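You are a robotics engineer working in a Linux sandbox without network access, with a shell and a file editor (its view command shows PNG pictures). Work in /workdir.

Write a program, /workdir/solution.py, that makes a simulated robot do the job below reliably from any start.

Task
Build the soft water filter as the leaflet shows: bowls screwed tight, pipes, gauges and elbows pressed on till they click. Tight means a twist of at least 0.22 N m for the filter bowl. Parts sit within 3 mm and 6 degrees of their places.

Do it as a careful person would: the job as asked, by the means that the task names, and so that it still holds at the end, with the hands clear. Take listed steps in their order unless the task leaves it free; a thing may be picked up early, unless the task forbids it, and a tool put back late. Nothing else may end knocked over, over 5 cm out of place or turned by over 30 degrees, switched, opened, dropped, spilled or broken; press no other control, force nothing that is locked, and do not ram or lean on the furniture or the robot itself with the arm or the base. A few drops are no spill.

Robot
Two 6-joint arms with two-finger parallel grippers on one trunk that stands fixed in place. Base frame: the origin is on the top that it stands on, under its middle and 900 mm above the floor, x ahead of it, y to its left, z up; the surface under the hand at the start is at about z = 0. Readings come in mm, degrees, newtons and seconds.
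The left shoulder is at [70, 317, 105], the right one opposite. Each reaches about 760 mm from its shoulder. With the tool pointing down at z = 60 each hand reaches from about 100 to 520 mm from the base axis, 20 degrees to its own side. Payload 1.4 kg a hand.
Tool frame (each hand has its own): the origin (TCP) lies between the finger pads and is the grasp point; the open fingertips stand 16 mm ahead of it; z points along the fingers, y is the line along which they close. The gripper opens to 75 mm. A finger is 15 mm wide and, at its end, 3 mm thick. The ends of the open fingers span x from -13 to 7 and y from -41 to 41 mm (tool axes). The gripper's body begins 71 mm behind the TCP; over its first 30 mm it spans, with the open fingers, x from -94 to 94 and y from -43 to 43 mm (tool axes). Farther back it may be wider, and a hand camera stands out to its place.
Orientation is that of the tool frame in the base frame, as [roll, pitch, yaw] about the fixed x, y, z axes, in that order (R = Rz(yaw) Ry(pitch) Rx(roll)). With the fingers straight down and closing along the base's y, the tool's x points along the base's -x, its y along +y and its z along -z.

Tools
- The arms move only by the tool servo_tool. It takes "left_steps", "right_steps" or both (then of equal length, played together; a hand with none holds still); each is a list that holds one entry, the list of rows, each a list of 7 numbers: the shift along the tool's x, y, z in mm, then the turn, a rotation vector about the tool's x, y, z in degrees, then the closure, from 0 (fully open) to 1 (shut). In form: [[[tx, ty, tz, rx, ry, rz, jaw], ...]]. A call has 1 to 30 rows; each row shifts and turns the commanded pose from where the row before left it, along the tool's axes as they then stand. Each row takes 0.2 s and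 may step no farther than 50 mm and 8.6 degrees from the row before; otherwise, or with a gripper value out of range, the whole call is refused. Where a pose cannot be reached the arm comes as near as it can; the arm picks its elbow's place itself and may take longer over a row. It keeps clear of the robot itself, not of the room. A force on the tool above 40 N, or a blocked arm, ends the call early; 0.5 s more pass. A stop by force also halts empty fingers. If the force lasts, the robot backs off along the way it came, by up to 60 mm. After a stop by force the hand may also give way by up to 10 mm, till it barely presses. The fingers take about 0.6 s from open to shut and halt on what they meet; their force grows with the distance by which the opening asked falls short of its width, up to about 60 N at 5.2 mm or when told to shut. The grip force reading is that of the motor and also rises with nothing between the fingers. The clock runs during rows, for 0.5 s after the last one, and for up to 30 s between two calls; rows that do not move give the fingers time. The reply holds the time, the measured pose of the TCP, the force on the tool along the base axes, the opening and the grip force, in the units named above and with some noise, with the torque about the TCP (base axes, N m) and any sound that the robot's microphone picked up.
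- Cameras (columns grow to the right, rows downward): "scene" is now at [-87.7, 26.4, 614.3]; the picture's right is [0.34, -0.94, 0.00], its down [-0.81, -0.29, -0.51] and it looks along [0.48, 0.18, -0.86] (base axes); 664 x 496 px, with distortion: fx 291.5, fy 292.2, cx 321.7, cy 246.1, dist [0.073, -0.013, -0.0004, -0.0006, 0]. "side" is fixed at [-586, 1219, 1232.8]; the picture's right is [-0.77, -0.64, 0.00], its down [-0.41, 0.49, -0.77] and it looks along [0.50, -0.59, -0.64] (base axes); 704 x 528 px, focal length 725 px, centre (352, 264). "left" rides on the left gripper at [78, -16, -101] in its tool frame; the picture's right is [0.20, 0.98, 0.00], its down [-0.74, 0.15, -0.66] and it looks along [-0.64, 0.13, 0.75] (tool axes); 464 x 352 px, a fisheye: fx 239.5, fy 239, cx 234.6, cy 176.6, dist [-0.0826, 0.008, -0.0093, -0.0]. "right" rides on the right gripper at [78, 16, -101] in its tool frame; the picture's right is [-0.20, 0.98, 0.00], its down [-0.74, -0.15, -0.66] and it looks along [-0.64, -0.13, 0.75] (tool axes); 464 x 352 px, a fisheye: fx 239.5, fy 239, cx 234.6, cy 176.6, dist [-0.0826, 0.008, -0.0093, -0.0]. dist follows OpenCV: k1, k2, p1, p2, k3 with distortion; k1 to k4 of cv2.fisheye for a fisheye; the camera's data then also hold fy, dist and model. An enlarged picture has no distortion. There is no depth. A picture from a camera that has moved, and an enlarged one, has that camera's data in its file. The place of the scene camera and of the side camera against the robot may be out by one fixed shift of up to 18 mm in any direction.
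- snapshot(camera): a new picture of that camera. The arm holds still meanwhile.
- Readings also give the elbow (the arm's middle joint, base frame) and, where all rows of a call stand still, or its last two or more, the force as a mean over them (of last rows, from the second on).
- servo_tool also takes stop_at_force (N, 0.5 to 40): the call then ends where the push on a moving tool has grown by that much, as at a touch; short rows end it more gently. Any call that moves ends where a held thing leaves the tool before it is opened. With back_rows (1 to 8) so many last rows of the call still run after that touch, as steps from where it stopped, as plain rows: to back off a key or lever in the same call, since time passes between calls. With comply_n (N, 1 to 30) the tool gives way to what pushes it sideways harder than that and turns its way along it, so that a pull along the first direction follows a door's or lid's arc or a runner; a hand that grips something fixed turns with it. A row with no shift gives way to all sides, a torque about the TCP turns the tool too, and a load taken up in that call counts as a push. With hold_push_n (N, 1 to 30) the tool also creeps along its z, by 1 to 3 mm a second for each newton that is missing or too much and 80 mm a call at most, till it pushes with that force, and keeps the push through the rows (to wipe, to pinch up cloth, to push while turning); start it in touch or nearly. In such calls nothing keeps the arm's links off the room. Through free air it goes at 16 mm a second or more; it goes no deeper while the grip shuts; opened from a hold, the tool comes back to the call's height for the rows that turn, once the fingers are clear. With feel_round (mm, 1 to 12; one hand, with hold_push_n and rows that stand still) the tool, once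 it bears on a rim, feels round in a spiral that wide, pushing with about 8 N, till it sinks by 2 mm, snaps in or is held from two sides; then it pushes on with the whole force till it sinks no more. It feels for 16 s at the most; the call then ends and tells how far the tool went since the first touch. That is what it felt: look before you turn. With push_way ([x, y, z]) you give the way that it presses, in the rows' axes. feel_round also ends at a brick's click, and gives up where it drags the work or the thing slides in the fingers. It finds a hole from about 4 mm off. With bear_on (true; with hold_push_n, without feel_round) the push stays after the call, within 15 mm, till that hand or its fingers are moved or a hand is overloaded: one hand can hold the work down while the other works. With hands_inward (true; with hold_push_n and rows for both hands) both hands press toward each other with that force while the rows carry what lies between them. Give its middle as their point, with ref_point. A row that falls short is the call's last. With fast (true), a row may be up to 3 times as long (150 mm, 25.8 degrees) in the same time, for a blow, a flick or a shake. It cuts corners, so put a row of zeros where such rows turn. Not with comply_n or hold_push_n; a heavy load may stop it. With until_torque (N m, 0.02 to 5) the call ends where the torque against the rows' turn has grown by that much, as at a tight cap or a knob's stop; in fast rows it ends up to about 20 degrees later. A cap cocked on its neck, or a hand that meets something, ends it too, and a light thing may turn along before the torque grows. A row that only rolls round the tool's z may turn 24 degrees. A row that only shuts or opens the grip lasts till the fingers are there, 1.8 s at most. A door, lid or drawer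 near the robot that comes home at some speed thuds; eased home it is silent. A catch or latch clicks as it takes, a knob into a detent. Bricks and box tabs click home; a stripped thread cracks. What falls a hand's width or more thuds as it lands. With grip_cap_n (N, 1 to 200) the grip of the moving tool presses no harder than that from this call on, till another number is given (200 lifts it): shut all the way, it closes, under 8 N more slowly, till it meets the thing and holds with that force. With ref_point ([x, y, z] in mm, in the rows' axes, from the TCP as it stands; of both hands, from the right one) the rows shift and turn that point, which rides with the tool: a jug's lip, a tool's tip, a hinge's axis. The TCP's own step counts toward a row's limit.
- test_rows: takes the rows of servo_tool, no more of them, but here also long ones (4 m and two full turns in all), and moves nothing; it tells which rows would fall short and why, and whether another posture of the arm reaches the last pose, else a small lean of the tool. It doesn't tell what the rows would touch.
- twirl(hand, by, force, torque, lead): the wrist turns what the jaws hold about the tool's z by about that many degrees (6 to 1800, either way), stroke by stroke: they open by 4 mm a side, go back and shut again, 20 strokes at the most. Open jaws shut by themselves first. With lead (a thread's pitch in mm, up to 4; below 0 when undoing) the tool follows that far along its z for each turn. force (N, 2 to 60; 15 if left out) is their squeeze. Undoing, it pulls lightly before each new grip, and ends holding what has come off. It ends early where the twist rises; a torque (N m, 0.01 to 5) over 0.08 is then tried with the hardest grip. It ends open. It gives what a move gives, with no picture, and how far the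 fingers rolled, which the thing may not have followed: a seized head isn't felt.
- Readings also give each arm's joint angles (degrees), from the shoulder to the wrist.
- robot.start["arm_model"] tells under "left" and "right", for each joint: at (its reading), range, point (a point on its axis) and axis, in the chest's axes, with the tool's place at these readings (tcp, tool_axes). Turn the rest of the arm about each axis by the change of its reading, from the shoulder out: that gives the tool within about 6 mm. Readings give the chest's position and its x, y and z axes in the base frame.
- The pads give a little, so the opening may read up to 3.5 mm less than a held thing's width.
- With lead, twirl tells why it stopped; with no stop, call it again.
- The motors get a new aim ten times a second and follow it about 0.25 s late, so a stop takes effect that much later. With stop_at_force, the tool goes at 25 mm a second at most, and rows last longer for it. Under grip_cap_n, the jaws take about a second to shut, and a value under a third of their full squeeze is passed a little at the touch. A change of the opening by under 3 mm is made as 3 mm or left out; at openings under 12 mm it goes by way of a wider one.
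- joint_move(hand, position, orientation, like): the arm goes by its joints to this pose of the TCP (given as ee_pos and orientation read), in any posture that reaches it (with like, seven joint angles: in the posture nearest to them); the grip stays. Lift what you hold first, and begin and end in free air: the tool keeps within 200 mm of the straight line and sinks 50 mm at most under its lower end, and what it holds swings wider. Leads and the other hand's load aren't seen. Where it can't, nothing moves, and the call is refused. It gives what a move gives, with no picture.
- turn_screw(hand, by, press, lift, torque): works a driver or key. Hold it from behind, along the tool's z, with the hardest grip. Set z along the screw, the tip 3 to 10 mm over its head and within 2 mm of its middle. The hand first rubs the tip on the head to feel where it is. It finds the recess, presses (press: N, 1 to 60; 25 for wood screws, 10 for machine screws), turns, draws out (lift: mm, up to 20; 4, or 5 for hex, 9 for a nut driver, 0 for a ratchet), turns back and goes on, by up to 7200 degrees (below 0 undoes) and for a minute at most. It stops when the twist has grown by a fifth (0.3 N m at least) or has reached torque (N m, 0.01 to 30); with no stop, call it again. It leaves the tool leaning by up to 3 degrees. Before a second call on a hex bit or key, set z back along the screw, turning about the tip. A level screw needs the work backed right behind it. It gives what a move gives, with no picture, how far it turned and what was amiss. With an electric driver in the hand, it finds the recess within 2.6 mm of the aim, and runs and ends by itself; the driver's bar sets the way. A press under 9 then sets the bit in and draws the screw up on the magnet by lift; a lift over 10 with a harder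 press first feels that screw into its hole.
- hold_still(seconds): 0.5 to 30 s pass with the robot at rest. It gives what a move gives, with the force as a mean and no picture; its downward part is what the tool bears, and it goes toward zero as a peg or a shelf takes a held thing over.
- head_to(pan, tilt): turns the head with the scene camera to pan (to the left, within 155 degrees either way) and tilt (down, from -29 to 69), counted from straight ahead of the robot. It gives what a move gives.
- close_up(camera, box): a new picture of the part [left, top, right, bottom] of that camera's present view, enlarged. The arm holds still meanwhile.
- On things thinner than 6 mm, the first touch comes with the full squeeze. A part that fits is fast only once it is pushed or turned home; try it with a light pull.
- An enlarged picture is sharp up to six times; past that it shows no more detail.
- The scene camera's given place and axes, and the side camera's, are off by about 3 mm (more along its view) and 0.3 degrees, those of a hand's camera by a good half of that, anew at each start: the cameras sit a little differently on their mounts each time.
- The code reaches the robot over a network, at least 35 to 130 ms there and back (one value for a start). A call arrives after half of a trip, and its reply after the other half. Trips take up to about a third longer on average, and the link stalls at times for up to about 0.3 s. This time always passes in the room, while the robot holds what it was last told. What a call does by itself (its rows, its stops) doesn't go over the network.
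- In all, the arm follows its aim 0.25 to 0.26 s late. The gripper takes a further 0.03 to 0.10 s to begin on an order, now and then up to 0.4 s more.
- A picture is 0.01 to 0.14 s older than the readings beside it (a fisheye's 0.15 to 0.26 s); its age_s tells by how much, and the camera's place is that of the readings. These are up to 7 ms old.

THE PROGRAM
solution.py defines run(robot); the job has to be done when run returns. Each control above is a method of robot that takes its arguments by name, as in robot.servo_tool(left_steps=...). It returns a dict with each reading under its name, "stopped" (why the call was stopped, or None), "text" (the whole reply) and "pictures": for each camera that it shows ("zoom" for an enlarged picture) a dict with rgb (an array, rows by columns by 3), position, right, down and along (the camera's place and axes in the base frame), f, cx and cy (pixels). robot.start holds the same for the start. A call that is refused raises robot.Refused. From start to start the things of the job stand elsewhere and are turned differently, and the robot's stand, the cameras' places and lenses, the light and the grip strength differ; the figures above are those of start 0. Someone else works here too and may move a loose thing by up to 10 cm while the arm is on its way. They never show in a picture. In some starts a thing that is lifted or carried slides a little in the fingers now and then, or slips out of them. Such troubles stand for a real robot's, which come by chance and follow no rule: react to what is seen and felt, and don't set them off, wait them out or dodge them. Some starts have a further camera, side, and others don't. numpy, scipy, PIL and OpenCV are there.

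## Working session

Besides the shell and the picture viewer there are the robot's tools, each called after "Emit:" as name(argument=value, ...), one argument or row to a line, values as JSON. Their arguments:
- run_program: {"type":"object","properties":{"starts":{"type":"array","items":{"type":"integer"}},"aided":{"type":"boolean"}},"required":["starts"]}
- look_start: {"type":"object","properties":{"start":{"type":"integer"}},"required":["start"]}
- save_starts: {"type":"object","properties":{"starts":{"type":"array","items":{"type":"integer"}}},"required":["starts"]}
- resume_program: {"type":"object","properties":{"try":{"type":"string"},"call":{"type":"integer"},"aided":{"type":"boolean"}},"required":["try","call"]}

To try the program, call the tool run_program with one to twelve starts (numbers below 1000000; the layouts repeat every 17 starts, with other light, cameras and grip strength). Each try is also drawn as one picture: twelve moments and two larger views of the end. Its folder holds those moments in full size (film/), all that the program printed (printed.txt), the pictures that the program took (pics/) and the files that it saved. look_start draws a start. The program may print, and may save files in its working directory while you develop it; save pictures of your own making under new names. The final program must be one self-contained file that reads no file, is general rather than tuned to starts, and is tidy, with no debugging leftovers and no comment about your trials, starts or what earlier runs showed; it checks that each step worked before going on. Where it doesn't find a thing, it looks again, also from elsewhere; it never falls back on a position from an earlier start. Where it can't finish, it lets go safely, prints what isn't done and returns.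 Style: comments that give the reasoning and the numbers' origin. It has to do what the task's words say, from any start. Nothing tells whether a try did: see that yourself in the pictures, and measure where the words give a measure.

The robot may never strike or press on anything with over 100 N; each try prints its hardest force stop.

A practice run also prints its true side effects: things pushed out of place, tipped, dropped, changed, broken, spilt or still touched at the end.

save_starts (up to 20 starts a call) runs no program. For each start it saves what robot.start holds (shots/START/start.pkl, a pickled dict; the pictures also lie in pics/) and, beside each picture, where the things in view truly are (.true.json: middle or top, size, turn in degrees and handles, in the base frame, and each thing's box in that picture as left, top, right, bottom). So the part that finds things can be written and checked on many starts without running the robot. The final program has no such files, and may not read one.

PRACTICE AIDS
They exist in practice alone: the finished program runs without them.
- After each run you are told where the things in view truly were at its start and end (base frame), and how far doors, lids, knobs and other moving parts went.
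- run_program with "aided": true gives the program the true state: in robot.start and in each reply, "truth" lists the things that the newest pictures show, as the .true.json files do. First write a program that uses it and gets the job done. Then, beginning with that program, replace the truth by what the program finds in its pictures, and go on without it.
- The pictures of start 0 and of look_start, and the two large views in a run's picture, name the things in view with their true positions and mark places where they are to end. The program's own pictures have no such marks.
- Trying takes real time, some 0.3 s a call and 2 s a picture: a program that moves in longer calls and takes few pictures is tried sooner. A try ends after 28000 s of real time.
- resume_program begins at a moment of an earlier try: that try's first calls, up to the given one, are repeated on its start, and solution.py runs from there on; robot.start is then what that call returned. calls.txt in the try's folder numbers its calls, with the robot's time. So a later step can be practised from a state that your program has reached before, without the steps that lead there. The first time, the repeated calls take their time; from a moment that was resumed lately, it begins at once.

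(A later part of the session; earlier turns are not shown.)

```bash
cd /workdir; cat dev/src/d_arm.py dev/src/e_bench.py
```

```text
# ---------------------------------------------------------------------------
# The arms
# ---------------------------------------------------------------------------

class Trouble(Exception):
    """A step did not go as meant; the caller may look again and repeat it."""


def hand_pose(place, yaw, pitch):
    """Fingers down, leaning by pitch toward the heading yaw; the camera is on the near side."""
    return pose(place, turn(yaw * UP) @ turn(-pitch * Y_AXIS) @ np.diag([-1., 1, -1]))


class Arm:
    """One arm: its kinematics, how its readings err, and its motion.

    The readings are up to 6 degrees off, so a Kalman filter learns from the hand camera's views
    of the block: six joint offsets, the sag of three joints, the place of the base, and a rest
    that only holds near the posture in which it was seen.
    """

    JOINTS = [0, 1, 3, 4, 5, 6]  # the third of the seven readings is a placeholder
    OFFSETS, SAG, BASE, REST = slice(0, 6), slice(6, 9), slice(9, 15), slice(15, 24)
    PRIOR = np.array([1.5, 1.5, 1.5, 2.5, 2.5, 2.5, 0.15, 0.2, 1, 12, 12, 12, 0.4, 0.4, 0.1,
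                      0.1, 0.1, 0.1, 0.15, 0.15, 0.15, 0.4, 0.4, 0.4])
    # From pressing on the block: N m per degree, and the degrees that friction holds a joint back.
    STIFFNESS = np.array([1.4, 1.4, 1.4, 0.175, 0.175, 0.175])
    FRICTION = np.array([0.26, 0.52, 0.56, 0.44, 0.42, 0.36])
    FULL_OPENING = 75.0

    def __init__(self, robot, side):
        self.robot, self.side = robot, side
        model, chest = robot.start["arm_model"][side], np.array(robot.start["chest position"])
        self.rest_joints = np.array(model["at"])[self.JOINTS]
        self.limits = np.array(model["range"])[self.JOINTS]
        self.limits[2, 0] = max(self.limits[2, 0], 20)  # a straighter elbow is hard to steer
        self.pivots = np.array(model["point"])[self.JOINTS] + chest
        self.axes = unit(np.array(model["axis"])[self.JOINTS])
        left, _, right = np.linalg.svd(np.array(model["tool_axes"]).T)
        self.rest_tool = pose(model["tcp"] + chest, left @ right)
        self.base = self.pivots[0] * (1, 1, 0)
        self.lens = robot.start["pictures"][side]
        self.read_mount = self.mount = inverse(self.rest_tool) @ camera_pose(self.lens)
        self.errors, self.covariance = np.zeros(len(self.PRIOR)), np.diag(self.PRIOR ** 2)
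        self.joints, self.lag = self.rest_joints, np.zeros(6)  # lag: commanded less read angles
        self.opening, self.balance, self.clicks = self.FULL_OPENING, np.ones(3), 0
        self.reading, self.parked = robot.start, False
        self.part = self.held = None  # what the fingers hold, and its pose in the tool's frame

    # ----- kinematics

    def chain(self, joints):
        """The tool's pose, and the joints' pivots and axes."""
        frame, pivots, axes = np.eye(4), [], []
        for pivot, axis, angle in zip(self.pivots, self.axes, joints - self.rest_joints):
            pivots.append(apply(frame, pivot))
            axes.append(frame[:3, :3] @ axis)
            rotation = turn(axis * angle)
            frame = frame @ pose(pivot - rotation @ pivot, rotation)
        return frame @ self.rest_tool, np.array(pivots), np.array(axes)

    @staticmethod
    def jacobian(point, pivots, axes):
        return np.vstack([np.cross(axes, point - pivots).T * RAD, axes.T])

    def loads(self, joints):
        """Rough gravity torques; the filter learns their scale."""
        tool, pivots, axes = self.chain(joints)
        centres = np.array([pivots[1:3].mean(0), pivots[2:4].mean(0), pivots[3], pivots[4],
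                            apply(tool, (-40, 0, -110))])
        weights = np.outer([0.009, 0.009, 0.004, 0.004, 0.007], -UP)  # N, scaled from mm to m
        return np.array([np.cross(centres[j - 1:] - pivots[j], weights[j - 1:]).sum(0) @ axes[j]
                         for j in (1, 2, 3)])

    def corrections(self, joints):
        """What to add to the read angles, and the frame in which the arm then stands."""
        rest, base = self.errors[self.REST], self.errors[self.BASE]
        angles = self.errors[self.OFFSETS] + rest[:6]
        angles[1:4] += self.errors[self.SAG] * self.loads(joints)
        return angles, nudged(pose(self.base), base + np.r_[rest[6:], 0, 0, 0]) @ pose(-self.base)

    def tool_at(self, joints):
        angles, stand = self.corrections(joints)
        return stand @ self.chain(joints + angles)[0]

    @property
    def tool(self):
        """Where the tool truly is, as far as is known."""
        return self.tool_at(self.joints)

    def nearest(self, goal, seed=None, firmness=4.0, margin=0.0):
        """The readings within the joints' limits that bring the tool nearest to the goal.

        A degree of its turn counts as `firmness` mm.
        """
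        if seed is None:  # a bent arm that faces the goal
            seed = np.array([0, 15, 90, 60, 90, 0.])
            facing = heading(self.chain(seed)[0][:3, 3] - self.base)
            seed[0] = (heading(goal[:3, 3] - self.base) - facing) * self.axes[0, 2]
        low, high = self.limits[:, 0] + margin, self.limits[:, 1] - margin
        joints, weights = seed.clip(low, high), np.repeat([1, firmness], 3)
        for _ in range(2):
            angles, stand = self.corrections(joints)
            aim = inverse(stand) @ goal
            for _ in range(15):
                tool, pivots, axes = self.chain(joints + angles)
                miss = difference(aim, tool) * weights
                slope = self.jacobian(tool[:3, 3], pivots, axes) * weights[:, None]
                for _ in range(3):
                    step = np.linalg.solve(slope.T @ slope + 0.002 * np.eye(6), slope.T @ miss)
                    stuck = ((joints <= low) & (step < 0)) | ((joints >= high) & (step > 0))
                    if not stuck.any():
                        break
                    slope[:, stuck] = 0
                joints = (joints + step * 30 / max(30, np.abs(step).max())).clip(low, high)
                if np.abs(step).max() < 0.05:
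                    break
        return joints

    def room(self, joints):
        """Degrees to the nearest joint limit."""
        return np.minimum(joints - self.limits[:, 0], self.limits[:, 1] - joints).min()

    def solve(self, goal, seed=None):
        """The readings at which the tool is truly at the goal, or None."""
        joints = self.nearest(goal, seed)
        return joints if np.abs(difference(goal, self.tool_at(joints))).max() < 0.5 else None

    def stretch(self, joints, force, point):
        """How far to aim past the joints' angles to push down with a force at a point of the tool."""
        tool, pivots, axes = self.chain(joints)
        return -force * 1e-3 / RAD * self.jacobian(apply(tool, point), pivots, axes)[2] / self.STIFFNESS

    # ----- what the camera teaches

    def sensitivity(self, point):
        """How the hand's pose about a point depends on each error."""
        angles, stand = self.corrections(self.joints)
        _, pivots, axes = self.chain(self.joints + angles)
        slope = self.jacobian(point, apply(stand, pivots), axes @ stand[:3, :3].T)
        return np.hstack([slope, slope[:, 1:4] * self.loads(self.joints), lever(point - self.base),
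                          slope, np.eye(6)[:, :3]])

    def doubt(self, point):
        """The covariance of the hand's pose about a point."""
        slope = self.sensitivity(point)
        return slope @ self.covariance @ slope.T

    def slack(self, slide, swivel):
        """The covariance of what is held, which may slide and swivel between the pads."""
        tool = self.tool
        axes = lever((tool @ self.held)[:3, 3] - apply(tool, (0, 0, 10))) @ np.kron(np.eye(2), tool[:3, :3])
        return axes @ np.diag(np.square([slide, 0.6, slide, 1, swivel, 1 + swivel / 5])) @ axes.T

    def learn(self, fit, true_frame, leeway=0.0):
        """Corrects the errors by a fit of something whose pose is known to within a covariance."""
        slope = self.sensitivity(true_frame[:3, 3])
        doubt = slope @ self.covariance @ slope.T + leeway
        gain = self.covariance @ slope.T @ np.linalg.inv(doubt)
        self.errors = self.errors + gain @ difference(true_frame, fit.frame)
        left = np.linalg.inv(np.linalg.inv(doubt) + fit.information)
        self.covariance = self.covariance - gain @ (doubt - left) @ gain.T

    def take_reading(self, tool, joints):
        """Sharpens joint readings (to 0.1 degree) by the tool's pose (to 0.1 mm)."""
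        guess, pivots, axes = self.chain(joints)
        weights = np.array([0.5, 0.5, 0.5, 1, 1, 1])
        slope = self.jacobian(guess[:3, 3], pivots, axes) * weights[:, None]
        joints = joints + np.linalg.solve(slope.T @ slope + 0.3 * np.eye(6),
                                          slope.T @ (difference(tool, guess) * weights))
        moved = joints - self.joints
        keep = np.ones(len(self.errors))
        keep[self.REST] = np.exp(-np.abs(moved).max() / 15 - 0.02)
        self.errors = self.errors * keep
        self.covariance = self.covariance * np.outer(keep, keep) + np.diag((1 - keep ** 2) * self.PRIOR ** 2)
        self.joints, self.lag = joints, self.lag - moved

    def picture(self, points=None, border=0.0):
        """A picture from the hand: the whole view, or enlarged to just hold the points."""
        picture = take_picture(self.robot, self.side, View(self.lens, self.tool @ self.mount), points, border)
        self.take_reading(camera_pose(picture) @ inverse(self.read_mount), self.joints)
        return picture

    def views(self, pictures):
        return [View(picture, self.tool @ self.mount, self.balance) for picture in pictures]

    def find_mount(self):
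        """Corrects the camera's given place, some 2 mm off, by the open fingers."""
        view = View(self.picture(apply(self.tool, FINGERTIPS.rows[:, :3]), 10), self.read_mount)
        fit = Fit([view], FINGERTIPS, np.eye(4), spread(2, 2.5, 0.05, 0.05))
        trace("  mount", fit.frame[:3, 3], fit)
        if fit.support > 0.6:
            self.mount = inverse(fit.frame) @ self.read_mount

    # ----- motion

    @property
    def width(self):
        return self.reading[self.side + "_width"]

    @property
    def twist(self):
        """The torque on the tool about the vertical."""
        return self.reading[self.side + "_wrist_torque"][2]

    def send(self, rows, **options):
        reply = self.robot.servo_tool(**{self.side + "_steps": [rows]}, **options)
        roll, pitch, yaw = reply[self.side + "_orientation"]
        rotation = turn(yaw * UP) @ turn(pitch * Y_AXIS) @ turn(roll * X_AXIS)
        self.reading = reply
        self.clicks += "snap" in reply["text"] or "click" in reply["text"]
        self.take_reading(pose(reply[self.side + "_ee_pos"], rotation),
                          np.array(reply[self.side + "_joint angles"])[self.JOINTS])
        if reply["stopped"] or "out of reach" in reply["text"]:
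            self.lag = np.zeros(6)  # the robot has set its aim anew
            raise Trouble(f"the {self.side} arm was stopped: {reply['stopped'] or 'out of reach'}")

    def command(self, aims, pause=0):
        """Plays commanded joint angles, one set a row, and then rests for some rows."""
        closure = 1 - self.opening / self.FULL_OPENING
        aims = list(aims) + [aims[-1]] * pause
        for first in range(0, len(aims), 30):
            batch = [self.joints + self.lag] + aims[first:first + 30]
            frames = [self.chain(aim)[0] for aim in batch]
            steps = [inverse(before) @ after for before, after in zip(frames, frames[1:])]
            self.lag = batch[-1] - self.joints
            self.send([[*step[:3, 3].tolist(), *angle_vector(step[:3, :3]).tolist(), closure] for step in steps])

    def follow(self, path, speed=25.0, stretch=0.0, pause=2):
        """Moves along a list of joint readings, at most `speed` mm a row, easing in and out.

        Each joint is aimed past its goal by its friction, and by the stretch of a push.
        The pause lets the arm settle, since a picture is up to 0.26 s old.
        """
        path = np.array([self.joints, *path])
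        frames = [self.chain(joints)[0] for joints in path]
        steps = np.array([difference(after, before) for before, after in zip(frames, frames[1:])])
        sizes = np.maximum(np.linalg.norm(steps[:, :3], axis=1), 5 * np.linalg.norm(steps[:, 3:], axis=1))
        marks = np.r_[0, np.cumsum(sizes + 1e-6)]
        strain = self.lag - self.lag.clip(-self.FRICTION, self.FRICTION)
        count = int(np.ceil(1.5 * marks[-1] / speed + np.abs(stretch - strain).max() / 2))
        shares = np.linspace(0, 1, count + 1)
        shares = shares ** 2 * (3 - 2 * shares)
        goals = np.array([np.interp(shares * marks[-1], marks, column) for column in path.T]).T
        drag, aims = np.zeros(6), []
        for share, before, goal in zip(shares[1:], goals, goals[1:]):
            # A joint stops within 0.15 degrees of its goal, so one that is within 0.1 is left at rest.
            drag = (drag + (goal - before) / 0.1).clip(-1, 1)
            aims.append(goal + drag * self.FRICTION + (1 - share) * strain + share * stretch)
        self.command(np.clip(aims, self.limits[:, 0], self.limits[:, 1]), pause)

    def line(self, goal):
        """Joint readings along the straight way to a pose, as far as the limits let the arm follow."""
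        step = difference(goal, self.tool)
        count = int(max(np.linalg.norm(step[:3]) / 12, np.linalg.norm(step[3:]) / 5)) + 1
        path = [self.joints]
        for number in range(1, count + 1):
            path.append(self.nearest(nudged(self.tool, step * number / count), path[-1], 1, 0.7))
        return path[1:]

    def move(self, goal, speed=20.0, force=0.0):
        """One straight move, ending in a downward push along the axis of what is held."""
        path = self.line(goal)
        point = np.zeros(3) if self.held is None else self.held[:3, 3]
        self.follow(path, speed, self.stretch(path[-1], force, point))

    def settle(self, goal, tolerance=0.7, tries=5):
        """Moves to a pose, and corrects till the mouth of what is held is over its place."""
        point = np.eye(4) if self.held is None else self.held
        for _ in range(tries):
            self.move(goal, 12)
            miss = difference(goal @ point, self.tool @ point)
            if np.linalg.norm(miss * (1, 1, 0.5, 0.4, 0.4, 0.4)) < tolerance:
                break
        if np.linalg.norm(miss[:3]) > 5:
            raise Trouble(f"the {self.side} hand does not get to its place")

    def set_fingers(self, opening, force=200):
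        self.opening = float(np.clip(opening, 0, self.FULL_OPENING))
        row = [0.] * 6 + [1 - self.opening / self.FULL_OPENING]
        self.send([row] * 4, grip_cap_n=force)


def take_picture(robot, camera, whole, points=None, border=0.0):
    """A snapshot, or a close-up of the points and a border (mm); `whole` is the camera's view."""
    if points is None:
        return robot.snapshot(camera=camera)["pictures"][camera]
    pixels = whole.project(points)
    scale = whole.picture["f"] / np.linalg.norm(points - whole.frame[:3, 3], axis=1).min()
    low, high = pixels.min(0) - border * scale, pixels.max(0) + border * scale
    half = np.maximum(high - low, whole.size.max() / 6) / 2  # no sharper beyond six times
    middle = ((low + high) / 2).clip(20, whole.size - 20)
    corners = np.r_[(middle - half).clip(min=0), (middle + half).clip(max=whole.size)]
    return robot.close_up(camera=camera, box=corners.round().astype(int).tolist())["pictures"]["zoom"]


# ---------------------------------------------------------------------------
# The bench: what is where
# ---------------------------------------------------------------------------

class Seat:
    """A part's place on the block; `entry` is the height at which its mouth meets its guide."""

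    def __init__(self, name, kind, place, entry, spin=0):
        self.name, self.kind, self.entry = name, kind, entry
        self.local = pose(place, turn(spin * UP))
        # Push fits take 6 to 30 N; rings, cartridges and bowls only have to be set down.
        self.force = 0 if kind in ("ring", "bowl") or kind.endswith("cartridge") else 28
        self.part, self.done = None, False


def leaflet():
    """The seats in the leaflet's order. Tall parts go on from the far end, past no neighbours."""
    stages = list(zip(("sediment", "carbon", "resin"), BLOCK.NECKS))
    nipples, stud = BLOCK.NIPPLES, BLOCK.NIPPLE_HEIGHT
    bowl_entry = SHAPES["resin cartridge"].height
    return ([Seat(f"{name} sealing ring", "ring", neck, BLOCK.NECK_HEIGHT) for name, neck in stages]
            + [Seat(f"{name} cartridge", f"{name} cartridge", neck, BLOCK.SPIGOT_HEIGHT)
               for name, neck in stages[::-1]]
            + [Seat(f"{name} bowl", "bowl", neck + 5 * UP, bowl_entry - 5) for name, neck in stages[::-1]]
            + [Seat("first link pipe", "link pipe", (nipples[2] + nipples[3]) / 2, stud),
               Seat("second link pipe", "link pipe", (nipples[4] + nipples[5]) / 2, stud),
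               Seat("inlet gauge", "gauge", nipples[1], stud),
               Seat("outlet gauge", "gauge", nipples[6], stud),
               Seat("inlet elbow", "inlet elbow", nipples[0], stud),
               Seat("outlet elbow", "outlet elbow", nipples[7], stud, spin=180)])


class Part:
    def __init__(self, kind, frame):
        self.kind, self.shape, self.frame = kind, SHAPES[kind], frame

    @property
    def middle(self):
        return apply(self.frame, self.shape.middle)


class Bench:
    """The block, the parts found so far and the two arms. Its frame is the scene camera's, made level."""

    def __init__(self, robot):
        self.robot, self.seats, self.parts, self.racks = robot, leaflet(), [], []
        self.arms = [Arm(robot, side) for side in ("left", "right")]
        self.block = self.scene = self.area = None
        self.scene_error, self.scene_balance = np.eye(4), np.ones(3)

    @property
    def board(self):
        return self.block[2, 3] - BLOCK.THICKNESS

    def place_of(self, seat):
        return self.block @ seat.local

    def loose(self, kind=None):
        """The parts that are neither held nor on their seats."""
        busy = [seat.part for seat in self.seats] + [arm.part for arm in self.arms]
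        return [part for part in self.parts if part not in busy and kind in (None, part.kind)]

    def missing(self, kind):
        return sum(seat.kind == kind for seat in self.seats) - sum(part.kind == kind for part in self.parts)

    def mark_area(self):
        """The outline of the space that the kit and the arms' feet take up, as half-planes."""
        points = [apply(self.block, BLOCK.slab.points)] + [arm.base + 150 * circle(8) for arm in self.arms]
        points += [apply(part.frame, part.shape.corners) for part in self.parts]
        self.area = ConvexHull(np.vstack(points)[:, :2]).equations

    def bodies(self, without=None):
        """All that may hide a thing, as (pose, solids) pairs."""
        result = [] if without is BLOCK else [(self.block, BLOCK.solids)]
        for arm in self.arms:
            result += finger_solids(arm.tool, arm.width)
            if arm.part:
                arm.part.frame = arm.tool @ arm.held
        return result + [(part.frame, part.shape.solids) for part in self.parts
                         if part is not without and part.shape.opaque]

    # ----- the scene camera

    def scene_view(self, points=None, border=0.0):
        picture = take_picture(self.robot, "scene", self.scene, points, border)
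        view = View(picture, self.scene_error @ camera_pose(picture), self.scene_balance)
        if points is None:
            self.scene = view
        return view

    def find_block(self):
        """Seeks the block all over the scene picture. Gives its pose, or None."""
        view = self.scene_view()
        # Its top lies about 40 mm over the surface that the robot stands on.
        rests = [pose(40 * UP, turn(angle * UP)) for angle in range(-90, 90, 6)]
        spots = Ground(view, (50, -650), (750, 800), cell=5).spots(BLOCK, rests, 300)[:6]
        fits = [Fit([view], BLOCK, spot @ pose(rotation=turn(flip * UP)), spread(10, 8, 0.3, 3))
                for spot in spots for flip in (0, 180)]
        best = max(fits, key=lambda fit: fit.support * fit.seen, default=None)
        if best is None or best.support < 0.65:
            return None
        near = self.scene_view(apply(best.frame, BLOCK.slab.points), 15)
        fit = Fit([near], BLOCK, best.frame, spread(3, 4, 0.3, 1))
        self.scene_balance = self.scene_balance * white_balance(near, fit.frame, [])
        return fit.frame if fit.support > 0.6 else None

    def anchor(self, seen):
        """Fixes the bench's frame: the block is level, whatever tilt the scene camera gave it."""
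        self.block = pose(seen[:3, 3], turn(heading(seen[:3, 0]) * UP))
        self.scene_error = self.block @ inverse(seen)

    # ----- the hand cameras

    def sight_block(self, arm, view=None):
        """Corrects the arm by a picture of the block. Gives the fit."""
        view = view or arm.views([arm.picture()])[0]
        doubt = arm.doubt(self.block[:3, 3]) + spread(0.5, 0.5, 0.1, 0.2)
        fit = Fit([view], BLOCK, self.block, doubt, self.bodies(BLOCK))
        fit.good = fit.support > 0.6 and fit.count > 40
        trace("  block", arm.side, lever(arm.tool[:3, 3] - self.block[:3, 3]) @ difference(fit.frame, self.block), fit)
        if fit.good:
            arm.learn(fit, self.block)
        return fit

    def close_view(self, arm, part, border=8.0):
        return arm.views([arm.picture(apply(part.frame, part.shape.corners), border)])[0]

    # ----- finding parts

    def rests(self, kind):
        """The ways in which a part may rest, with its middle over the origin."""
        shape = SHAPES[kind]
        spins = range(0, shape.period or 1, 20)
        heights = (0, RACK_HEIGHT) if kind == "ring" else (0,)
        return [pose((self.board + height) * UP, turn(spin * UP)) for height in heights for spin in spins]

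    def detect(self, views, kinds=SHAPES):
        """Adds the missing parts of these kinds that the views show, the clearest first."""
        low, high = self.block[:2, 3] - (240, 620), self.block[:2, 3] + (260, 620)
        found = []
        for view in views:
            ground, bodies = Ground(view, low, high), self.bodies()
            for kind in filter(self.missing, kinds):
                shape = SHAPES[kind]
                spots = [spot for spot in ground.spots(shape, self.rests(kind), 3 * shape.radius)
                         if not self.taken(Part(kind, spot)) and self.grounded(Part(kind, spot), view)]
                for spot in spots[:self.missing(kind) + 2]:
                    fit = Fit([view], shape, spot, spread(3, 3 if kind == "ring" else 1, 0.7, 10), bodies)
                    found.append((fit.quality * min(1, fit.seen / 0.8) ** 0.5, Part(kind, fit.frame)))
                    trace("  try", kind, fit.frame[:3, 3], fit, level=2)
        for quality, part in sorted(found, key=lambda item: -item[0]):
            if quality > 0.5 and self.missing(part.kind) and not self.taken(part):
                self.parts.append(part)
                trace("  found", part.kind, part.frame[:3, 3], round(quality, 2))

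    def grounded(self, part, view):
        """Whether the board shows round a supposed part, as it doesn't round a picture on the leaflet."""
        points = (part.shape.radius + 6) * circle(24) + (*part.middle[:2], self.board)
        points = points[view.shows(points)]
        return len(points) > 6 and likeness(sample(view.image, view.project(points)[None]), "board").mean() > 0.3

    def taken(self, part):
        """Whether a supposed part would overlap the block or a known part."""
        core = apply(part.frame, part.shape.core)
        for frame, solids in [(self.block, [BLOCK.slab])] + [(p.frame, p.shape.solids) for p in self.parts]:
            local = apply(inverse(frame), np.vstack([core, core.mean(0)]))
            if min(solid.distance(local).min() for solid in solids) < -1:
                return True
        return False

    def scan_scene(self, kinds=SHAPES):
        """Looks over the bench in three overlapping close-ups."""
        known = list(self.parts)
        self.detect([self.scene_view(self.block[:3, 3] + box((-150, 170), (y - 200, y + 200), (-30, 30)).points)
                     for y in (330, 0, -330)], kinds)
        for part in self.parts:
            if part.kind == "ring" and part not in known:
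                self.find_rack(part)

    def find_rack(self, ring):
        """Tells from a close-up whether a ring lies on a rack, and which way the pale bars run."""
        view = self.scene_view(apply(ring.frame, ring.shape.corners), 12)
        seen = Fit([view], ring.shape, ring.frame, spread(3, 3, 0.5, 0.01), self.bodies(ring)).frame[:3, 3]
        tops = seen + np.einsum("r,aj->arj", (-31.5, -20.5, 20.5, 31.5), circle(120)[:60])
        pale = np.log(sample(view.image, view.project(tops)).min(-1) + 8)
        # A bar is 8 mm wide: 15 to 21 degrees to either side of it the dark board shows.
        stands_out = sum(np.roll(pale.mean(1), k) - np.roll(pale.mean(1), 6 * np.sign(k) + k) for k in (-1, 1)) / 2
        height = RACK_HEIGHT if stands_out.max() > 0.15 else 0
        ray = seen - view.frame[:3, 3]
        ring.frame = pose(seen + ray * (self.board + height - seen[2]) / ray[2])
        trace("  rack", seen, ring.frame[:3, 3], 3 * stands_out.argmax(), stands_out.max(), np.sort(stands_out)[-12])
        if height:
            self.racks.append(raised(ring.frame, -height) @ pose(rotation=turn(3 * stands_out.argmax() * UP)))


def white_balance(view, block, bodies):
    """The gains that make the block's top a neutral grey."""
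    points = apply(block, BLOCK.core)
    points = points[view.shows(points) & ~hidden(view.frame[:3, 3], points, bodies)]
    if len(points) < 6:
        return np.ones(3)
    white = np.median(sample(view.image, view.project(points)[None])[0], axis=0)
    return white.mean() / white
```

```bash
cd /workdir; cat dev/src/f_plan.py dev/src/g_steps.py
```

```text
# ---------------------------------------------------------------------------
# Planning: which hand takes a part, how, and by which way
# ---------------------------------------------------------------------------

class Grip:
    """One way to hold a part. frame: the tool's pose in the part's frame."""

    def __init__(self, tip, reach, yaw, pitch, width, offset=0.0, cost=0.0):
        """tip: how high over the part's mouth the fingers end; offset: along the part's y.

        The part's axis passes through the middle of the pads at `reach` over the fingers' end.
        """
        # Leaning makes the front corner, at x = 7 and z = 16, the lowest point of a finger.
        sine, cosine = abs(np.sin(pitch * RAD)), np.cos(pitch * RAD)
        behind = min(5.5, 1.3 * reach / (sine + cosine))
        pad = 7 - behind, 0, 16 - (reach - behind * sine) / cosine
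        self.frame = hand_pose(offset * Y_AXIS + (tip + reach) * UP, yaw, pitch) @ inverse(pose(pad))
        self.pitch, self.width = pitch, width
        self.over = np.eye(4)  # the part's pose in its seat's frame when it is let go
        # At 12 degrees of lean a downward push runs through the soft wrist's axis.
        self.cost = cost + ((pitch - 12) / 25) ** 2


def ring_grip(side, pitch):
    """The ring squashes at a touch, so it is pinched by its wall.

    The inner finger then cannot pass the neck's rim. Instead the ring is tipped till its far
    side hooks behind the neck, and falls the rest of the way.
    """
    wall, tip = side * 26.75, -2
    grip = Grip(tip, 4.5, 0, pitch, 5, wall)
    grip.over = pose((0, wall, BLOCK.NECK_HEIGHT + 2 - tip), turn(side * 11 * X_AXIS)) @ pose(-wall * Y_AXIS)
    return grip


def grips(kind):
    pitches = (0, 8, 15, 22, 30, 38, 45)
    if kind == "ring":
        return [ring_grip(side, pitch) for side in (1, -1) for pitch in pitches]
    if kind == "bowl":
        return [Grip(68, 8, 0, pitch, 56.5) for pitch in pitches]
    if kind == "gauge":
        return [Grip(20, 7, 0, pitch, 34) for pitch in pitches]
    if kind == "link pipe":
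        return [Grip(11, 8, 0, pitch, 50) for pitch in pitches]
    if kind.endswith("elbow"):  # across the body, or from the body to the spout's end
        return [Grip(13, 8, yaw, pitch, *size) for pitch in pitches
                for yaw, size in ((90, (18,)), (270, (18,)), (0, (33, 7.5, 0.5)), (180, (33, 7.5, 0.5)))]
    return [Grip(48, 8, 0, pitch, 37) for pitch in pitches]


class Option:
    """A pose of a hand, with its joint readings and its cost."""

    def __init__(self, tool, joints, cost):
        self.tool, self.joints, self.cost = tool, joints, cost


class Plan:
    def __init__(self, arm, part, grip, pick, place):
        self.arm, self.part, self.grip, self.pick, self.place = arm, part, grip, pick, place
        self.cost = grip.cost + pick.cost + place.cost


class Space:
    """What one arm has to keep clear of, as things stand."""

    FAR = 30.0  # gaps beyond this all count the same

    def __init__(self, bench, arm, without=None):
        self.bench, self.arm = bench, arm
        clouds = [apply(bench.block, BLOCK.skin)] + [apply(rack, RACK) for rack in bench.racks]
        clouds += [apply(part.frame, part.shape.skin) for part in bench.parts if part not in (without, arm.part)]
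        for other in bench.arms:
            if other is not arm and other.parked:
                clouds += [apply(frame, solid.points) for frame, solids in hand_solids(other.tool, other.opening)
                           for solid in solids]
        self.cloud, self.into_block = np.vstack(clouds), inverse(bench.block)

    def gap(self, bodies):
        """The least distance from any of the (pose, solids) pairs to the things on the bench."""
        gap = self.FAR
        for frame, solids in bodies:
            local = (self.cloud - frame[:3, 3]) @ frame[:3, :3]
            for solid in solids:
                corners = apply(frame, solid.points)
                gap = min(gap, corners[:, 2].min() - self.bench.board,
                          BLOCK.slab.distance(apply(self.into_block, corners)).min())
                near = ((local > solid.points.min(0) - gap) & (local < solid.points.max(0) + gap)).all(1)
                if near.any():
                    gap = min(gap, solid.distance(local[near]).min())
        return gap

    def gap_at(self, joints):
        """The gap of the hand and of what it holds."""
        arm, tool = self.arm, self.arm.tool_at(joints)
        bodies = hand_solids(tool, max(arm.opening, arm.width))
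        return self.gap(bodies + [(tool @ arm.held, arm.part.shape.solids)] if arm.part else bodies)

    def overhang(self, tool):
        """How far the hand sticks out past the kit, where other things may stand unmeasured."""
        corners = apply(tool, np.vstack([BODY_SOLIDS[0].points, BODY_SOLIDS[3].points]))
        return max(0, (corners[:, :2] @ self.bench.area[:, :2].T + self.bench.area[:, 2]).max())

    def option(self, tool, openings, lift, force=0.0, point=None):
        """Rates a pose of the hand that is reached from `lift` mm above; None if it is ruled out."""
        arm = self.arm
        outward = tool[:3, 3] - arm.base
        # The wrist rolls 118 degrees either way, and the arm is 760 mm long.
        if np.linalg.norm(outward[:2]) > 680 or unit(outward[:2]) @ (tool[1, 1], -tool[0, 1]) < -0.6:
            return None
        gap = self.gap(hand_solids(tool, openings[0]) + hand_solids(tool, openings[1])[:2])
        joints = arm.solve(tool) if gap > 0 else None
        above = None if joints is None else arm.solve(raised(tool, lift), joints)
        if above is None:
            return None
        room = min(arm.room(joints), arm.room(above))
        if force:
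            room = min(room, arm.room(joints + arm.stretch(joints, force, point)) + 1)
        if room < 2:
            return None
        cost = (max(0, 1 - gap / 12) * 2) ** 2 + (max(0, 1 - room / 12) * 1.5) ** 2
        cost += (self.overhang(tool) / 50) ** 2 + (joints[5] / 110) ** 2 + 2 * (self.gap([(tool, [SIGHT])]) < 0)
        return Option(tool, joints, cost)

    def best(self, frame, shape, relative, *needs):
        """The best pose of the hand relative to a part, turned in any way that looks the same."""
        options = [self.option(frame @ pose(rotation=turn(spin * UP)) @ relative, *needs)
                   for spin in range(0, 360, shape.period or 15)]
        return min(filter(None, options), key=lambda option: option.cost, default=None)

    def leg(self, start, end):
        """A way between two postures: the wrist turns evenly while the tool goes straight."""
        arm = self.arm
        first, last = arm.chain(start)[0][:3, 3], arm.chain(end)[0][:3, 3]
        count = int(max(np.linalg.norm(last - first) / 15, np.abs(end - start).max() / 6)) + 1
        path = []
        for share in np.arange(1, count + 1) / count:
            joints = start + share * (end - start)
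            for _ in range(3):
                tool, pivots, axes = arm.chain(joints)
                slope = arm.jacobian(tool[:3, 3], pivots, axes)[:3, :3]
                miss = first + share * (last - first) - tool[:3, 3]
                joints[:3] += np.linalg.solve(slope.T @ slope + 0.05 * np.eye(3), slope.T @ miss)
            path.append(joints.clip(arm.limits[:, 0] + 0.5, arm.limits[:, 1] - 0.5))
        return path

    def route(self, end):
        """Up, across and down to a posture, no higher than it takes to pass everything by 15 mm."""
        arm = self.arm
        ends = [(joints, arm.tool_at(joints)) for joints in (arm.joints, end)]
        needed = min(15, self.gap_at(arm.joints) - 1, self.gap_at(end) - 1)
        best, best_gap = None, -np.inf
        for top in max(tool[2, 3] for _, tool in ends) + np.arange(0, 200, 15):
            first, second = [arm.nearest(raised(tool, top - tool[2, 3]), joints, 0.2, 1.5) for joints, tool in ends]
            across = self.leg(first, second)
            path = self.leg(arm.joints, first) + across + self.leg(second, end)
            gap = min(map(self.gap_at, across)) - 15
            if gap >= 0 or gap > best_gap:
                gap = min(gap, min(map(self.gap_at, path)) - needed)
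            if gap > best_gap:
                best, best_gap = path, gap
            if gap >= 0:
                break
        trace("  route top", top, "gap", best_gap, "needed", needed, level=1 if best_gap < 0 else 2)
        return best


# ---------------------------------------------------------------------------
# The work
# ---------------------------------------------------------------------------

def squeeze(kind):
    """The grip's force: the rubber ring has to stay round, the others take a push."""
    return 15 if kind == "ring" else 200


class Builder:
    HOVER = 14.0  # the fingertips or the carried mouth stay this far over things until they are seen close up

    def __init__(self, robot):
        self.robot, self.bench = robot, Bench(robot)

    # ----- getting about

    def travel(self, arm, goal):
        """Takes the hand to a pose (or as near as it gets), with the other hand out of the way."""
        for other in self.bench.arms:
            if other is not arm:
                self.park(other)
        arm.parked = False
        self.go(arm, arm.nearest(goal, None, 0.3, 1.5))

    def go(self, arm, joints):
        arm.follow(Space(self.bench, arm).route(joints), speed=30)

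    def park(self, arm):
        """Folds the arm high over its own foot, turned a little outward."""
        if not arm.parked:
            yaw = 35 * np.sign(arm.base[1])
            joints = arm.nearest(hand_pose(arm.base + turn(yaw * UP) @ (220, 0, 200), yaw, 12), None, 0.3, 3)
            if self.bench.block is None:
                arm.move(raised(arm.tool, max(0, 200 - arm.tool[2, 3])))
                arm.follow([joints])
            else:
                self.go(arm, joints)
            arm.parked = True

    def look_from(self, arm, point, height, swing=0, pitch=15):
        """Puts the hand over a point, swung from the heading in which the arm points."""
        self.travel(arm, hand_pose((*point[:2], self.bench.board + height), heading(point - arm.base) + swing, pitch))

    # ----- taking stock

    def locate_block(self):
        bench = self.bench
        pan, down = self.robot.start["head pan, tilt"]
        for head in (None, (pan + 25, down), (pan - 25, down), (pan - 55, down), (pan, down - 15)):
            if head:
                self.robot.head_to(pan=head[0], tilt=head[1])
            seen = bench.find_block()
            if seen is not None:
                return bench.anchor(seen)
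        raise Trouble("the filter block is not to be seen")

    def calibrate(self, arm):
        """Learns the camera's place from the fingertips, and the arm's errors from the block."""
        bench, good = self.bench, 0
        nearer = unit((arm.base - bench.block[:3, 3]) * (1, 1, 0))
        far = np.linalg.norm((arm.base - bench.block[:3, 3])[:2])
        point = bench.block[:3, 3] + nearer * max(20, far - 400)
        for height, swing, pitch in ((170, 0, 20), (140, 35, 12), (130, -35, 12), (130, 0, 35), (150, 0, 25)):
            self.look_from(arm, point, height, swing, pitch)
            picture = arm.picture()
            if not good:
                arm.find_mount()
                arm.balance = white_balance(View(picture, arm.tool @ arm.mount), bench.block, bench.bodies(BLOCK))
            good += bench.sight_block(arm, arm.views([picture])[0]).good
            if good == 4:
                return
        if good < 2:
            raise Trouble(f"the {arm.side} hand's camera does not find the block")

    def search(self, kinds):
        """Looks for missing parts: from the head, and then with the hands from all over the bench."""
        bench = self.bench
        for arm in bench.arms:
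            self.park(arm)
        bench.scan_scene(kinds)
        for swing in (0, 40, -40):
            for y in (330, -330, 120, -120):
                if not any(map(bench.missing, kinds)):
                    return
                point = bench.block[:3, 3] + (-70, y, 0)
                arm = min(bench.arms, key=lambda arm: np.linalg.norm(arm.base - point))
                self.look_from(arm, point, 170, swing, 10)
                bench.detect(arm.views([arm.picture()]), kinds)

    def prepare(self):
        bench = self.bench
        for arm in bench.arms:
            self.park(arm)
        self.locate_block()
        bench.scan_scene()
        for arm in bench.arms[::-1]:
            self.calibrate(arm)
        if any(map(bench.missing, SHAPES)):
            self.search(SHAPES)
        bench.mark_area()

    # ----- picking

    def plan(self, parts, seat):
        """The cheapest way to take one of the parts to the seat, or None."""
        bench, plans = self.bench, []
        shape, target = SHAPES[seat.kind], bench.place_of(seat)
        for arm in bench.arms:
            for grip in grips(seat.kind):
                mouth = inverse(grip.frame)[:3, 3]
                place = Space(bench, arm, seat.part).best(
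                    target, shape, grip.over @ grip.frame, (grip.width + 10, grip.width),
                    max(12, seat.entry + 4 - grip.over[2, 3]), seat.force, mouth)
                for part in parts if place else ():
                    pick = Space(bench, arm, part).best(part.frame, shape, grip.frame, (grip.width + 14, grip.width), 12)
                    if pick:
                        plans.append(Plan(arm, part, grip, pick, place))
        return min(plans, key=lambda plan: plan.cost, default=None)

    def inspect(self, arm, part, shift=4.0):
        """Measures a standing part from close by."""
        bench = self.bench
        leeway = spread(shift, 0.8, 0.5, 8 if part.shape.period else 0.01)
        view = bench.close_view(arm, part, 8 + 2 * shift)
        fit = Fit([view], part.shape, part.frame, leeway + arm.doubt(part.frame[:3, 3]), bench.bodies(part))
        trace("  inspect", part.kind, difference(fit.frame, part.frame), fit.frame[:3, 3], fit)
        if fit.quality < 0.4:
            bench.parts.remove(part)
            raise Trouble(f"the {part.kind} is not where it was")
        seen = inverse(arm.tool) @ fit.frame
        arm.learn(fit, part.frame, leeway)
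        part.frame = arm.tool @ seen

    def pick(self, plan):
        bench, arm, part, grip = self.bench, plan.arm, plan.part, plan.grip
        part.frame, relative = plan.pick.tool @ inverse(grip.frame), grip.frame
        lift = apply(part.frame, part.shape.corners)[:, 2].max() + self.HOVER + 16 - plan.pick.tool[2, 3]
        self.travel(arm, raised(plan.pick.tool, lift))
        arm.set_fingers(min(75, grip.width + 16))
        bench.sight_block(arm)
        self.inspect(arm, part)
        arm.settle(raised(level(part.frame) @ relative, lift - self.HOVER + 2), 2)
        self.inspect(arm, part, 1.5)
        arm.settle(level(part.frame) @ relative, 1)
        arm.set_fingers(0, squeeze(part.kind))
        trace("  gripped", arm.width, arm.reading[arm.side + "_grasp_force"])
        if not -6 < arm.width - grip.width < 2.5:
            raise Trouble(f"the fingers missed the {part.kind}")
        arm.part, arm.held = part, inverse(arm.tool) @ part.frame
        self.see_held(arm, arm.slack(1.5, 4))

    def see_held(self, arm, doubt):
        """Measures how the part sits in the fingers."""
        part = arm.part
        part.frame = arm.tool @ arm.held
        view = self.bench.close_view(arm, part)
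        bodies = finger_solids(arm.tool, arm.width + 1) + [(self.bench.block, BLOCK.solids)]
        fit = Fit([view], part.shape, arm.tool @ arm.held, doubt, bodies)
        trace("  held", part.kind, difference(fit.frame, arm.tool @ arm.held), (inverse(arm.tool) @ fit.frame)[:3, 3], fit)
        if fit.support < 0.5:
            raise Trouble(f"the {part.kind} does not show in the fingers")
        arm.held = inverse(arm.tool) @ fit.frame

    # ----- fitting

    def seated_tool(self, plan, seat):
        """The pose of the hand, turned about like `near`, at which what it holds is on the seat."""
        target, relative = self.bench.place_of(seat), plan.grip.over @ inverse(plan.arm.held)
        tools = [target @ pose(rotation=turn(spin * UP)) @ relative
                 for spin in range(0, 360, plan.part.shape.period or 1)]
        return max(tools, key=lambda tool: np.trace(tool[:3, :3].T @ plan.place.tool[:3, :3]))

    def offset(self, arm, seat):
        """Where the held part's mouth is from its seat."""
        return (arm.tool @ arm.held)[:3, 3] - self.bench.place_of(seat)[:3, 3]

    def set_on(self, plan, seat):
        bench, arm = self.bench, plan.arm
        arm.move(raised(arm.tool, 20))
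        entry = 7 if seat.kind == "ring" else seat.entry
        self.travel(arm, raised(self.seated_tool(plan, seat), entry + self.HOVER))
        for height in (3, 3, 3):
            bench.sight_block(arm)
            self.see_held(arm, arm.slack(2, 4))
            goal = self.seated_tool(plan, seat)
            offset = (arm.tool @ arm.held - goal @ arm.held)[:3, 3]
            trace("  offset", offset)
            if np.linalg.norm(offset[:2]) < 0.8 and offset[2] < entry + 6:
                break
            arm.settle(raised(goal, entry + height))
        if seat.kind == "bowl":
            arm.settle(raised(goal, BLOCK.NECK_HEIGHT - 5 + 3))
            bench.sight_block(arm)
            self.see_held(arm, spread(0.6, 0.6, 0.8, 1))
            goal = self.seated_tool(plan, seat)
            arm.settle(raised(goal, BLOCK.NECK_HEIGHT - 5 + 3))
            goal = raised(goal, 5)
        if seat.kind == "ring":
            arm.settle(goal)
            trace("  lowered", self.offset(arm, seat))
        for force in () if seat.kind == 'ring' else (0, 3) if not seat.force else (0, 4, 10, 16, 22, 28):
            arm.move(goal, 5, force)
            trace("  pressed", force, self.offset(arm, seat), arm.reading[arm.side + "_force"], arm.clicks, arm.width)
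            whole = arm.picture()
            view = arm.views([whole])[0]
            block = Fit([view], BLOCK, bench.block, spread(3, 3, 1, 1), bench.bodies(BLOCK))
            fit = Fit([bench.close_view(arm, arm.part)], arm.part.shape, arm.tool @ arm.held, spread(1, 1, 1, 1), finger_solids(arm.tool, arm.width + 1) + [(bench.block, BLOCK.solids)])
            trace("     block moved", lever(arm.tool[:3, 3] - bench.block[:3, 3]) @ difference(block.frame, bench.block), block)
            trace("     rel", difference(fit.frame, block.frame @ seat.local)[:5], "slid", difference(fit.frame, arm.tool @ arm.held), fit)
        if seat.kind != "ring": arm.move(arm.tool, 5)
        seat.part = arm.part
        self.release(arm, plan.grip.width + 10)

    def release(self, arm, opening):
        part = arm.part
        part.frame = arm.tool @ arm.held
        arm.part = arm.held = None
        arm.set_fingers(opening)
        arm.move(raised(arm.tool, apply(part.frame, part.shape.corners)[:, 2].max() + self.HOVER + 16 - arm.tool[2, 3]))

    def verify(self, arm, seat):
        bench, part = self.bench, seat.part
        bench.sight_block(arm)
        if seat.kind == "ring": part.frame = bench.place_of(seat)
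        fit = Fit([bench.close_view(arm, part)], part.shape, part.frame, spread(1.5, 3, 6 if seat.kind == "ring" else 2, 4), bench.bodies(part))
        part.frame = fit.frame
        trace("  verify", fit.frame[:3, 3] - bench.place_of(seat)[:3, 3], tilt(fit.frame), heading(fit.frame[:3, 0]) - heading(bench.block[:3, 0]), fit)

    def complete(self, seat):
        plan = self.plan(self.bench.loose(seat.kind), seat)
        if plan is None:
            raise Trouble("no plan")
        trace("SEAT", seat.name, plan.arm.side, plan.part.frame[:3, 3], "pitch", plan.grip.pitch, "yaw", heading(plan.pick.tool[:3, 1]) - 90, heading(plan.place.tool[:3, 1]) - 90, "cost", plan.pick.cost, plan.place.cost)
        self.pick(plan)
        self.set_on(plan, seat)
        self.verify(plan.arm, seat)


def level(frame):
    """The frame with its slight tilt taken out."""
    axis = np.cross(frame[:3, 2], UP)
    return nudged(frame, np.r_[0, 0, 0, unit(axis) * tilt(frame)])
```

```bash
cd /workdir/dev; cat wrap.py b.sh tr.sh sh.py sub.py e7.py x3.py; ./tr.sh 18 3 85
```

```text
# ---- dev wrapper
import pickle, time, traceback
np.set_printoptions(precision=1,suppress=True,linewidth=220)
Fit.__str__=lambda f:'s%.2f c%.2f v%.2f q%.2f n%d'%(f.support,f.colour,f.seen,f.quality,f.count)
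TR=[]; CUR=[None]; LEVEL=[1]
def trace(*a,level=1):
    R=CUR[0]; s=' '.join('%.1f'%x if isinstance(x,(float,np.floating)) and abs(x)>=1 else '%.2f'%x if isinstance(x,(float,np.floating)) else str(x) for x in a)
    if R is None:
        if level<=LEVEL[0]: print(s)
        return
    TR.append(('%4d '%(len(R.log)-1))+('~' if level>1 else ' ')+s)
    for x in a:
        if isinstance(x,Fit): R.fits.append((len(R.log)-1,s,[(R.index.get(id(v.picture)),v.frame) for v in x.views],next((k for k,v in SHAPES.items() if v is x.shape),'block' if x.shape is BLOCK else 'tips'),x.frame,x.guess,x.prior,[(fr,next((k for k,v in ALLSOL().items() if v is so),'palm')) for fr,so in x.bodies]))
def ALLSOL(): return {**{k:v.solids for k,v in SHAPES.items()},'block':BLOCK.solids,'finger':FINGER_SOLIDS}
_init=Fit.__init__
def _finit(s,views,shape,guess,covariance,*a,**k): s.guess,s.prior=guess,covariance; _init(s,views,shape,guess,covariance,*a,**k)
Fit.__init__=_finit
class Logger:
    def __init__(s,robot): s._r=robot; s.start=robot.start; s.Refused=robot.Refused; s.log=[('start',{},robot.start,{})]; s.fits=[]; s.index={}; CUR[0]=s
    def __getattr__(s,name):
        def f(**k):
            r=getattr(s._r,name)(**k); s.log.append((name,k,r,{}))
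            for c,p in r.get('pictures',{}).items(): s.index[id(p)]=(len(s.log)-1,c)
            extra=[l for l in r['text'].split('\n') if not l.startswith(('left_','right_','chest','head pan','clock','left joints','right joints')) and 'times; it has' not in l and l!='taken']
            if extra or r.get('stopped'): trace('   !',name,r.get('stopped'),extra)
            return r
        return f
    def note(s,**k): s.log[-1][3].update(k)
    def save(s):
        for e in s.log:
            for p in e[2].get('pictures',{}).values():
                if 'rgb' in p: p['png']=cv2.imencode('.jpg',p.pop('rgb'),[cv2.IMWRITE_JPEG_QUALITY,97,cv2.IMWRITE_JPEG_SAMPLING_FACTOR,cv2.IMWRITE_JPEG_SAMPLING_FACTOR_444])[1]
        pickle.dump(s.log,open('log.pkl','wb')); pickle.dump(s.fits,open('fits.pkl','wb')); open('trace.txt','w').write('\n'.join(TR)+'\n')
_print=print
def print(*a):
    _print(*a)
    if CUR[0]: trace('#',*a)
_run=globals().get('run')
def run(robot):
    R=Logger(robot); t=time.process_time()
    try: (globals().get('main') or _run)(R)
    except Exception: traceback.print_exc(); trace(traceback.format_exc())
    _print('cpu %.0f'%(time.process_time()-t)); R.save()
import io
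def _named(): return {**{'s_'+k:v for k,v in SHAPES.items()},'BLOCK':BLOCK}
def checkpoint(B,tag,*extra):
    R=CUR[0]; ids={id(v):k for k,v in _named().items()}; ids[id(R)]='robot'; ids[id(R.start)]='start'
    ids.update({id(v):'c_'+k for k,v in globals().items() if isinstance(v,type) and v.__module__==__name__})
    class P(pickle.Pickler):
        def persistent_id(s,o): return ids.get(id(o)) or ('img' if isinstance(o,np.ndarray) and o.size>100000 and o.ndim==3 else None)
    n=len(R.log)-1+getattr(R,'_first',0) if '_first' in R.__dict__ else len(R.log)-1
    P(open('ck_%s.pkl'%tag.replace(' ','_'),'wb')).dump((n,B,*extra)); trace('  checkpoint',tag,n)
def restore(R,run,tag):
    import glob
    class U(pickle.Unpickler):
        def persistent_load(s,k): return R if k=='robot' else R.start if k=='start' else np.zeros((352,464,3),np.uint8) if k=='img' else globals()[k[2:]] if k[:2]=='c_' else _named()[k]
    o=U(open(glob.glob('/workdir/runs/%s/ck_%s.pkl'%(run,tag.replace(' ','_')))[0],'rb')).load(); R._first=o[0]; return o[1] if len(o)==2 else o[1:]
#!/bin/bash
cd /workdir/dev; cat src/*.py wrap.py $1 > ../solution.py; python3 -m py_compile ../solution.py
#!/bin/bash
# tr.sh RUN START [from] [to]
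f=$(ls -d /workdir/runs/$(printf %03d $1)_start$2)/trace.txt
grep -v '^ *[0-9]* ~' $f | awk -v a=${3:-0} -v b=${4:-99999} '($1+0>=a && $1+0<=b) || $1+0==0' | cut -c1-200
# python3 sh.py RUN START call call ... : overlays of the traced fits at those calls (or plain pictures)
from lib import *
run,st=int(sys.argv[1]),sys.argv[2]; L=load(run,st); F=fits(run,st,L); ims=[]
for c in sys.argv[3:]:
    plain=c.endswith('p'); c=int(c.rstrip('p')); G=[] if plain else [f for f in F if f.call==c][-6:]
    for f in G: ims.append(show(f,text='%d %s %s'%(c,f.kind[:8],f.text[-30:]),size=440))
    if not G:
        for p in L[c][2].get('pictures',{}).values():
            im=rgb(p)['rgb'][...,::-1]; im=cv2.resize(im,(440,int(440*im.shape[0]/im.shape[1]))); cv2.putText(im,str(c),(3,14),0,.5,(255,255,0),1); ims.append(im)
mont(ims,'/workdir/m.png',4)
def sub(p,*pairs):
    p='/workdir/dev/'+('src/' if p[1]=='_' else '')+p; s=open(p).read()
    for a,b in zip(pairs[::2],pairs[1::2]):
        assert s.count(a)==1,(p,a,s.count(a)); s=s.replace(a,b)
    open(p,'w').write(s)
def main(R):
    B=Builder(R); B.prepare()
    for seat in B.bench.seats:
        checkpoint(B,seat.name)
        try: B.complete(seat)
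        except Trouble as t:
            print(seat.name,t); [a.picture() for a in B.bench.arms]; break
def main(R):
    B=restore(R,'016_start3','carbon bowl'); b=B.bench; a=b.arms[0]; seat=b.seats[6]; part=seat.part; part.shape=SHAPES['bowl']
    C=b.place_of(seat); part.frame=raised(C,7.8); head=heading(C[:3,3]-a.base); np.set_printoptions(precision=2)
    g=Grip(70,8,0,6,56.5); sp=Space(b,a,part)
    def T(yaw,z=0): return raised(pose(part.frame[:3,3],turn((head+yaw)*UP))@g.frame,z)
    for y in ():
        o=sp.option(T(y),(70,56),10); trace(y,o and (a.room(o.joints),o.joints))
    def twist():
        t,p,ax=a.chain(a.joints); J=a.jacobian(apply(t,inverse(g.frame)[:3,3]),p,ax); J[:3]*=1e-3/RAD; return np.linalg.solve(J.T,a.STIFFNESS*a.lag)
    a.set_fingers(70); B.travel(a,T(70,30))
    for s in range(16):
        a.settle(T(70),1); a.set_fingers(0,8); a.held=inverse(a.tool)@part.frame; z0=a.tool[2,3]
        for y0 in (70,35,0,-35):
            path=[a.joints]
            for y in np.arange(y0-5,y0-36,-5): path.append(a.nearest(T(y),path[-1]))
            a.follow(path[1:],25,a.stretch(path[-1],3,a.held[:3,3]),1); trace('  turn',s,y0-35,twist(),a.twist,a.tool[2,3]-z0,a.width,(a.tool@a.held-part.frame)[:2,3])
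        a.move(a.tool,5); a.held=None; a.set_fingers(70)
        path=[a.joints]
        for y in range(-65,71,5): path.append(a.nearest(T(y,2),path[-1]))
        a.follow(path[1:],35)
        b.sight_block(a); f=Fit([b.close_view(a,part)],part.shape,part.frame,spread(1,1.5,1,.01),b.bodies(part)); trace('HEIGHT',s,f.frame[:3,3]-C[:3,3],tilt(f.frame),f)
        part.frame=raised(C,f.frame[2,3]-C[2,3]); checkpoint(B,'s%d'%s)
  85  HEIGHT 5 [-0.35  0.1   2.43] 0.40 s0.88 c0.76 v1.00 q0.74 n128
  85    checkpoint s5 394
  89    turn 6 35 [ 4.07 -3.61  0.38  1.15  1.26 -0.22] 0.06 -0.97 54.7 [-0.79 -1.42]
  90    turn 6 0 [-2.21  0.66 -3.91 -0.36 -0.78 -0.05] 0.03 -1.2 54.7 [-0.67 -1.09]
  91    turn 6 -35 [-9.18  5.41 -7.09 -1.77 -2.89 -0.05] 0.04 -1.4 54.7 [-0.99 -1.34]
  92    turn 6 -70 [-6.08  3.25 -4.66 -1.05 -1.86 -0.09] 0.06 -1.9 54.7 [-0.72 -1.3 ]
  97    block left [ 0.07 -0.31  0.13 -0.03 -0.    0.13] s0.98 c0.91 v0.73 q0.92 n376
  98  HEIGHT 6 [-0.39  0.27  1.25] 0.51 s0.83 c0.74 v1.00 q0.67 n120
  98    checkpoint s6 407
 102    turn 7 35 [ 6.73 -5.07  2.6   1.68  2.16 -0.28] 0.08 -0.78 54.3 [ 0.29 -0.69]
 103    turn 7 0 [ 2.   -2.37 -0.32  0.72  0.61 -0.17] 0.05 -1.2 54.1 [-0.09 -1.68]
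 104    turn 7 -35 [-12.44   7.94  -8.75  -2.62  -3.97  -0.29] 0.31 -1.4 53.8 [-1.66  0.53]
 105     ! servo_tool stopped in row 12 (left hand): the held thing left the tool; the commanded pose is now the measured one ['stopped in row 12 (left hand): the held thing left the tool; the command
 105  Traceback (most recent call last):
  File "solution.py", line 1612, in run
    try: (globals().get('main') or _run)(R)
  File "solution.py", line 1644, in main
    a.follow(path[1:],25,a.stretch(path[-1],3,a.held[:3,3]),1); trace('  turn',s,y0-35,twist(),a.twist,a.tool[2,3]-z0,a.width,(a.tool@a.held-part.frame)[:2,3])
  File "solution.py", line 906, in follow
    self.command(np.clip(aims, self.limits[:, 0], self.limits[:, 1]), pause)
  File "solution.py", line 883, in command
    self.send([[*step[:3, 3].tolist(), *angle_vector(step[:3, :3]).tolist(), closure] for step in steps])
  File "solution.py", line 872, in send
    raise Trouble(f"the {self.side} arm was stopped: {reply['stopped'] or 'out of reach'}")
<run_path>.Trouble: the left arm was stopped: stopped in row 12 (left hand): the held thing left the tool; the commanded pose is now the measured one
```

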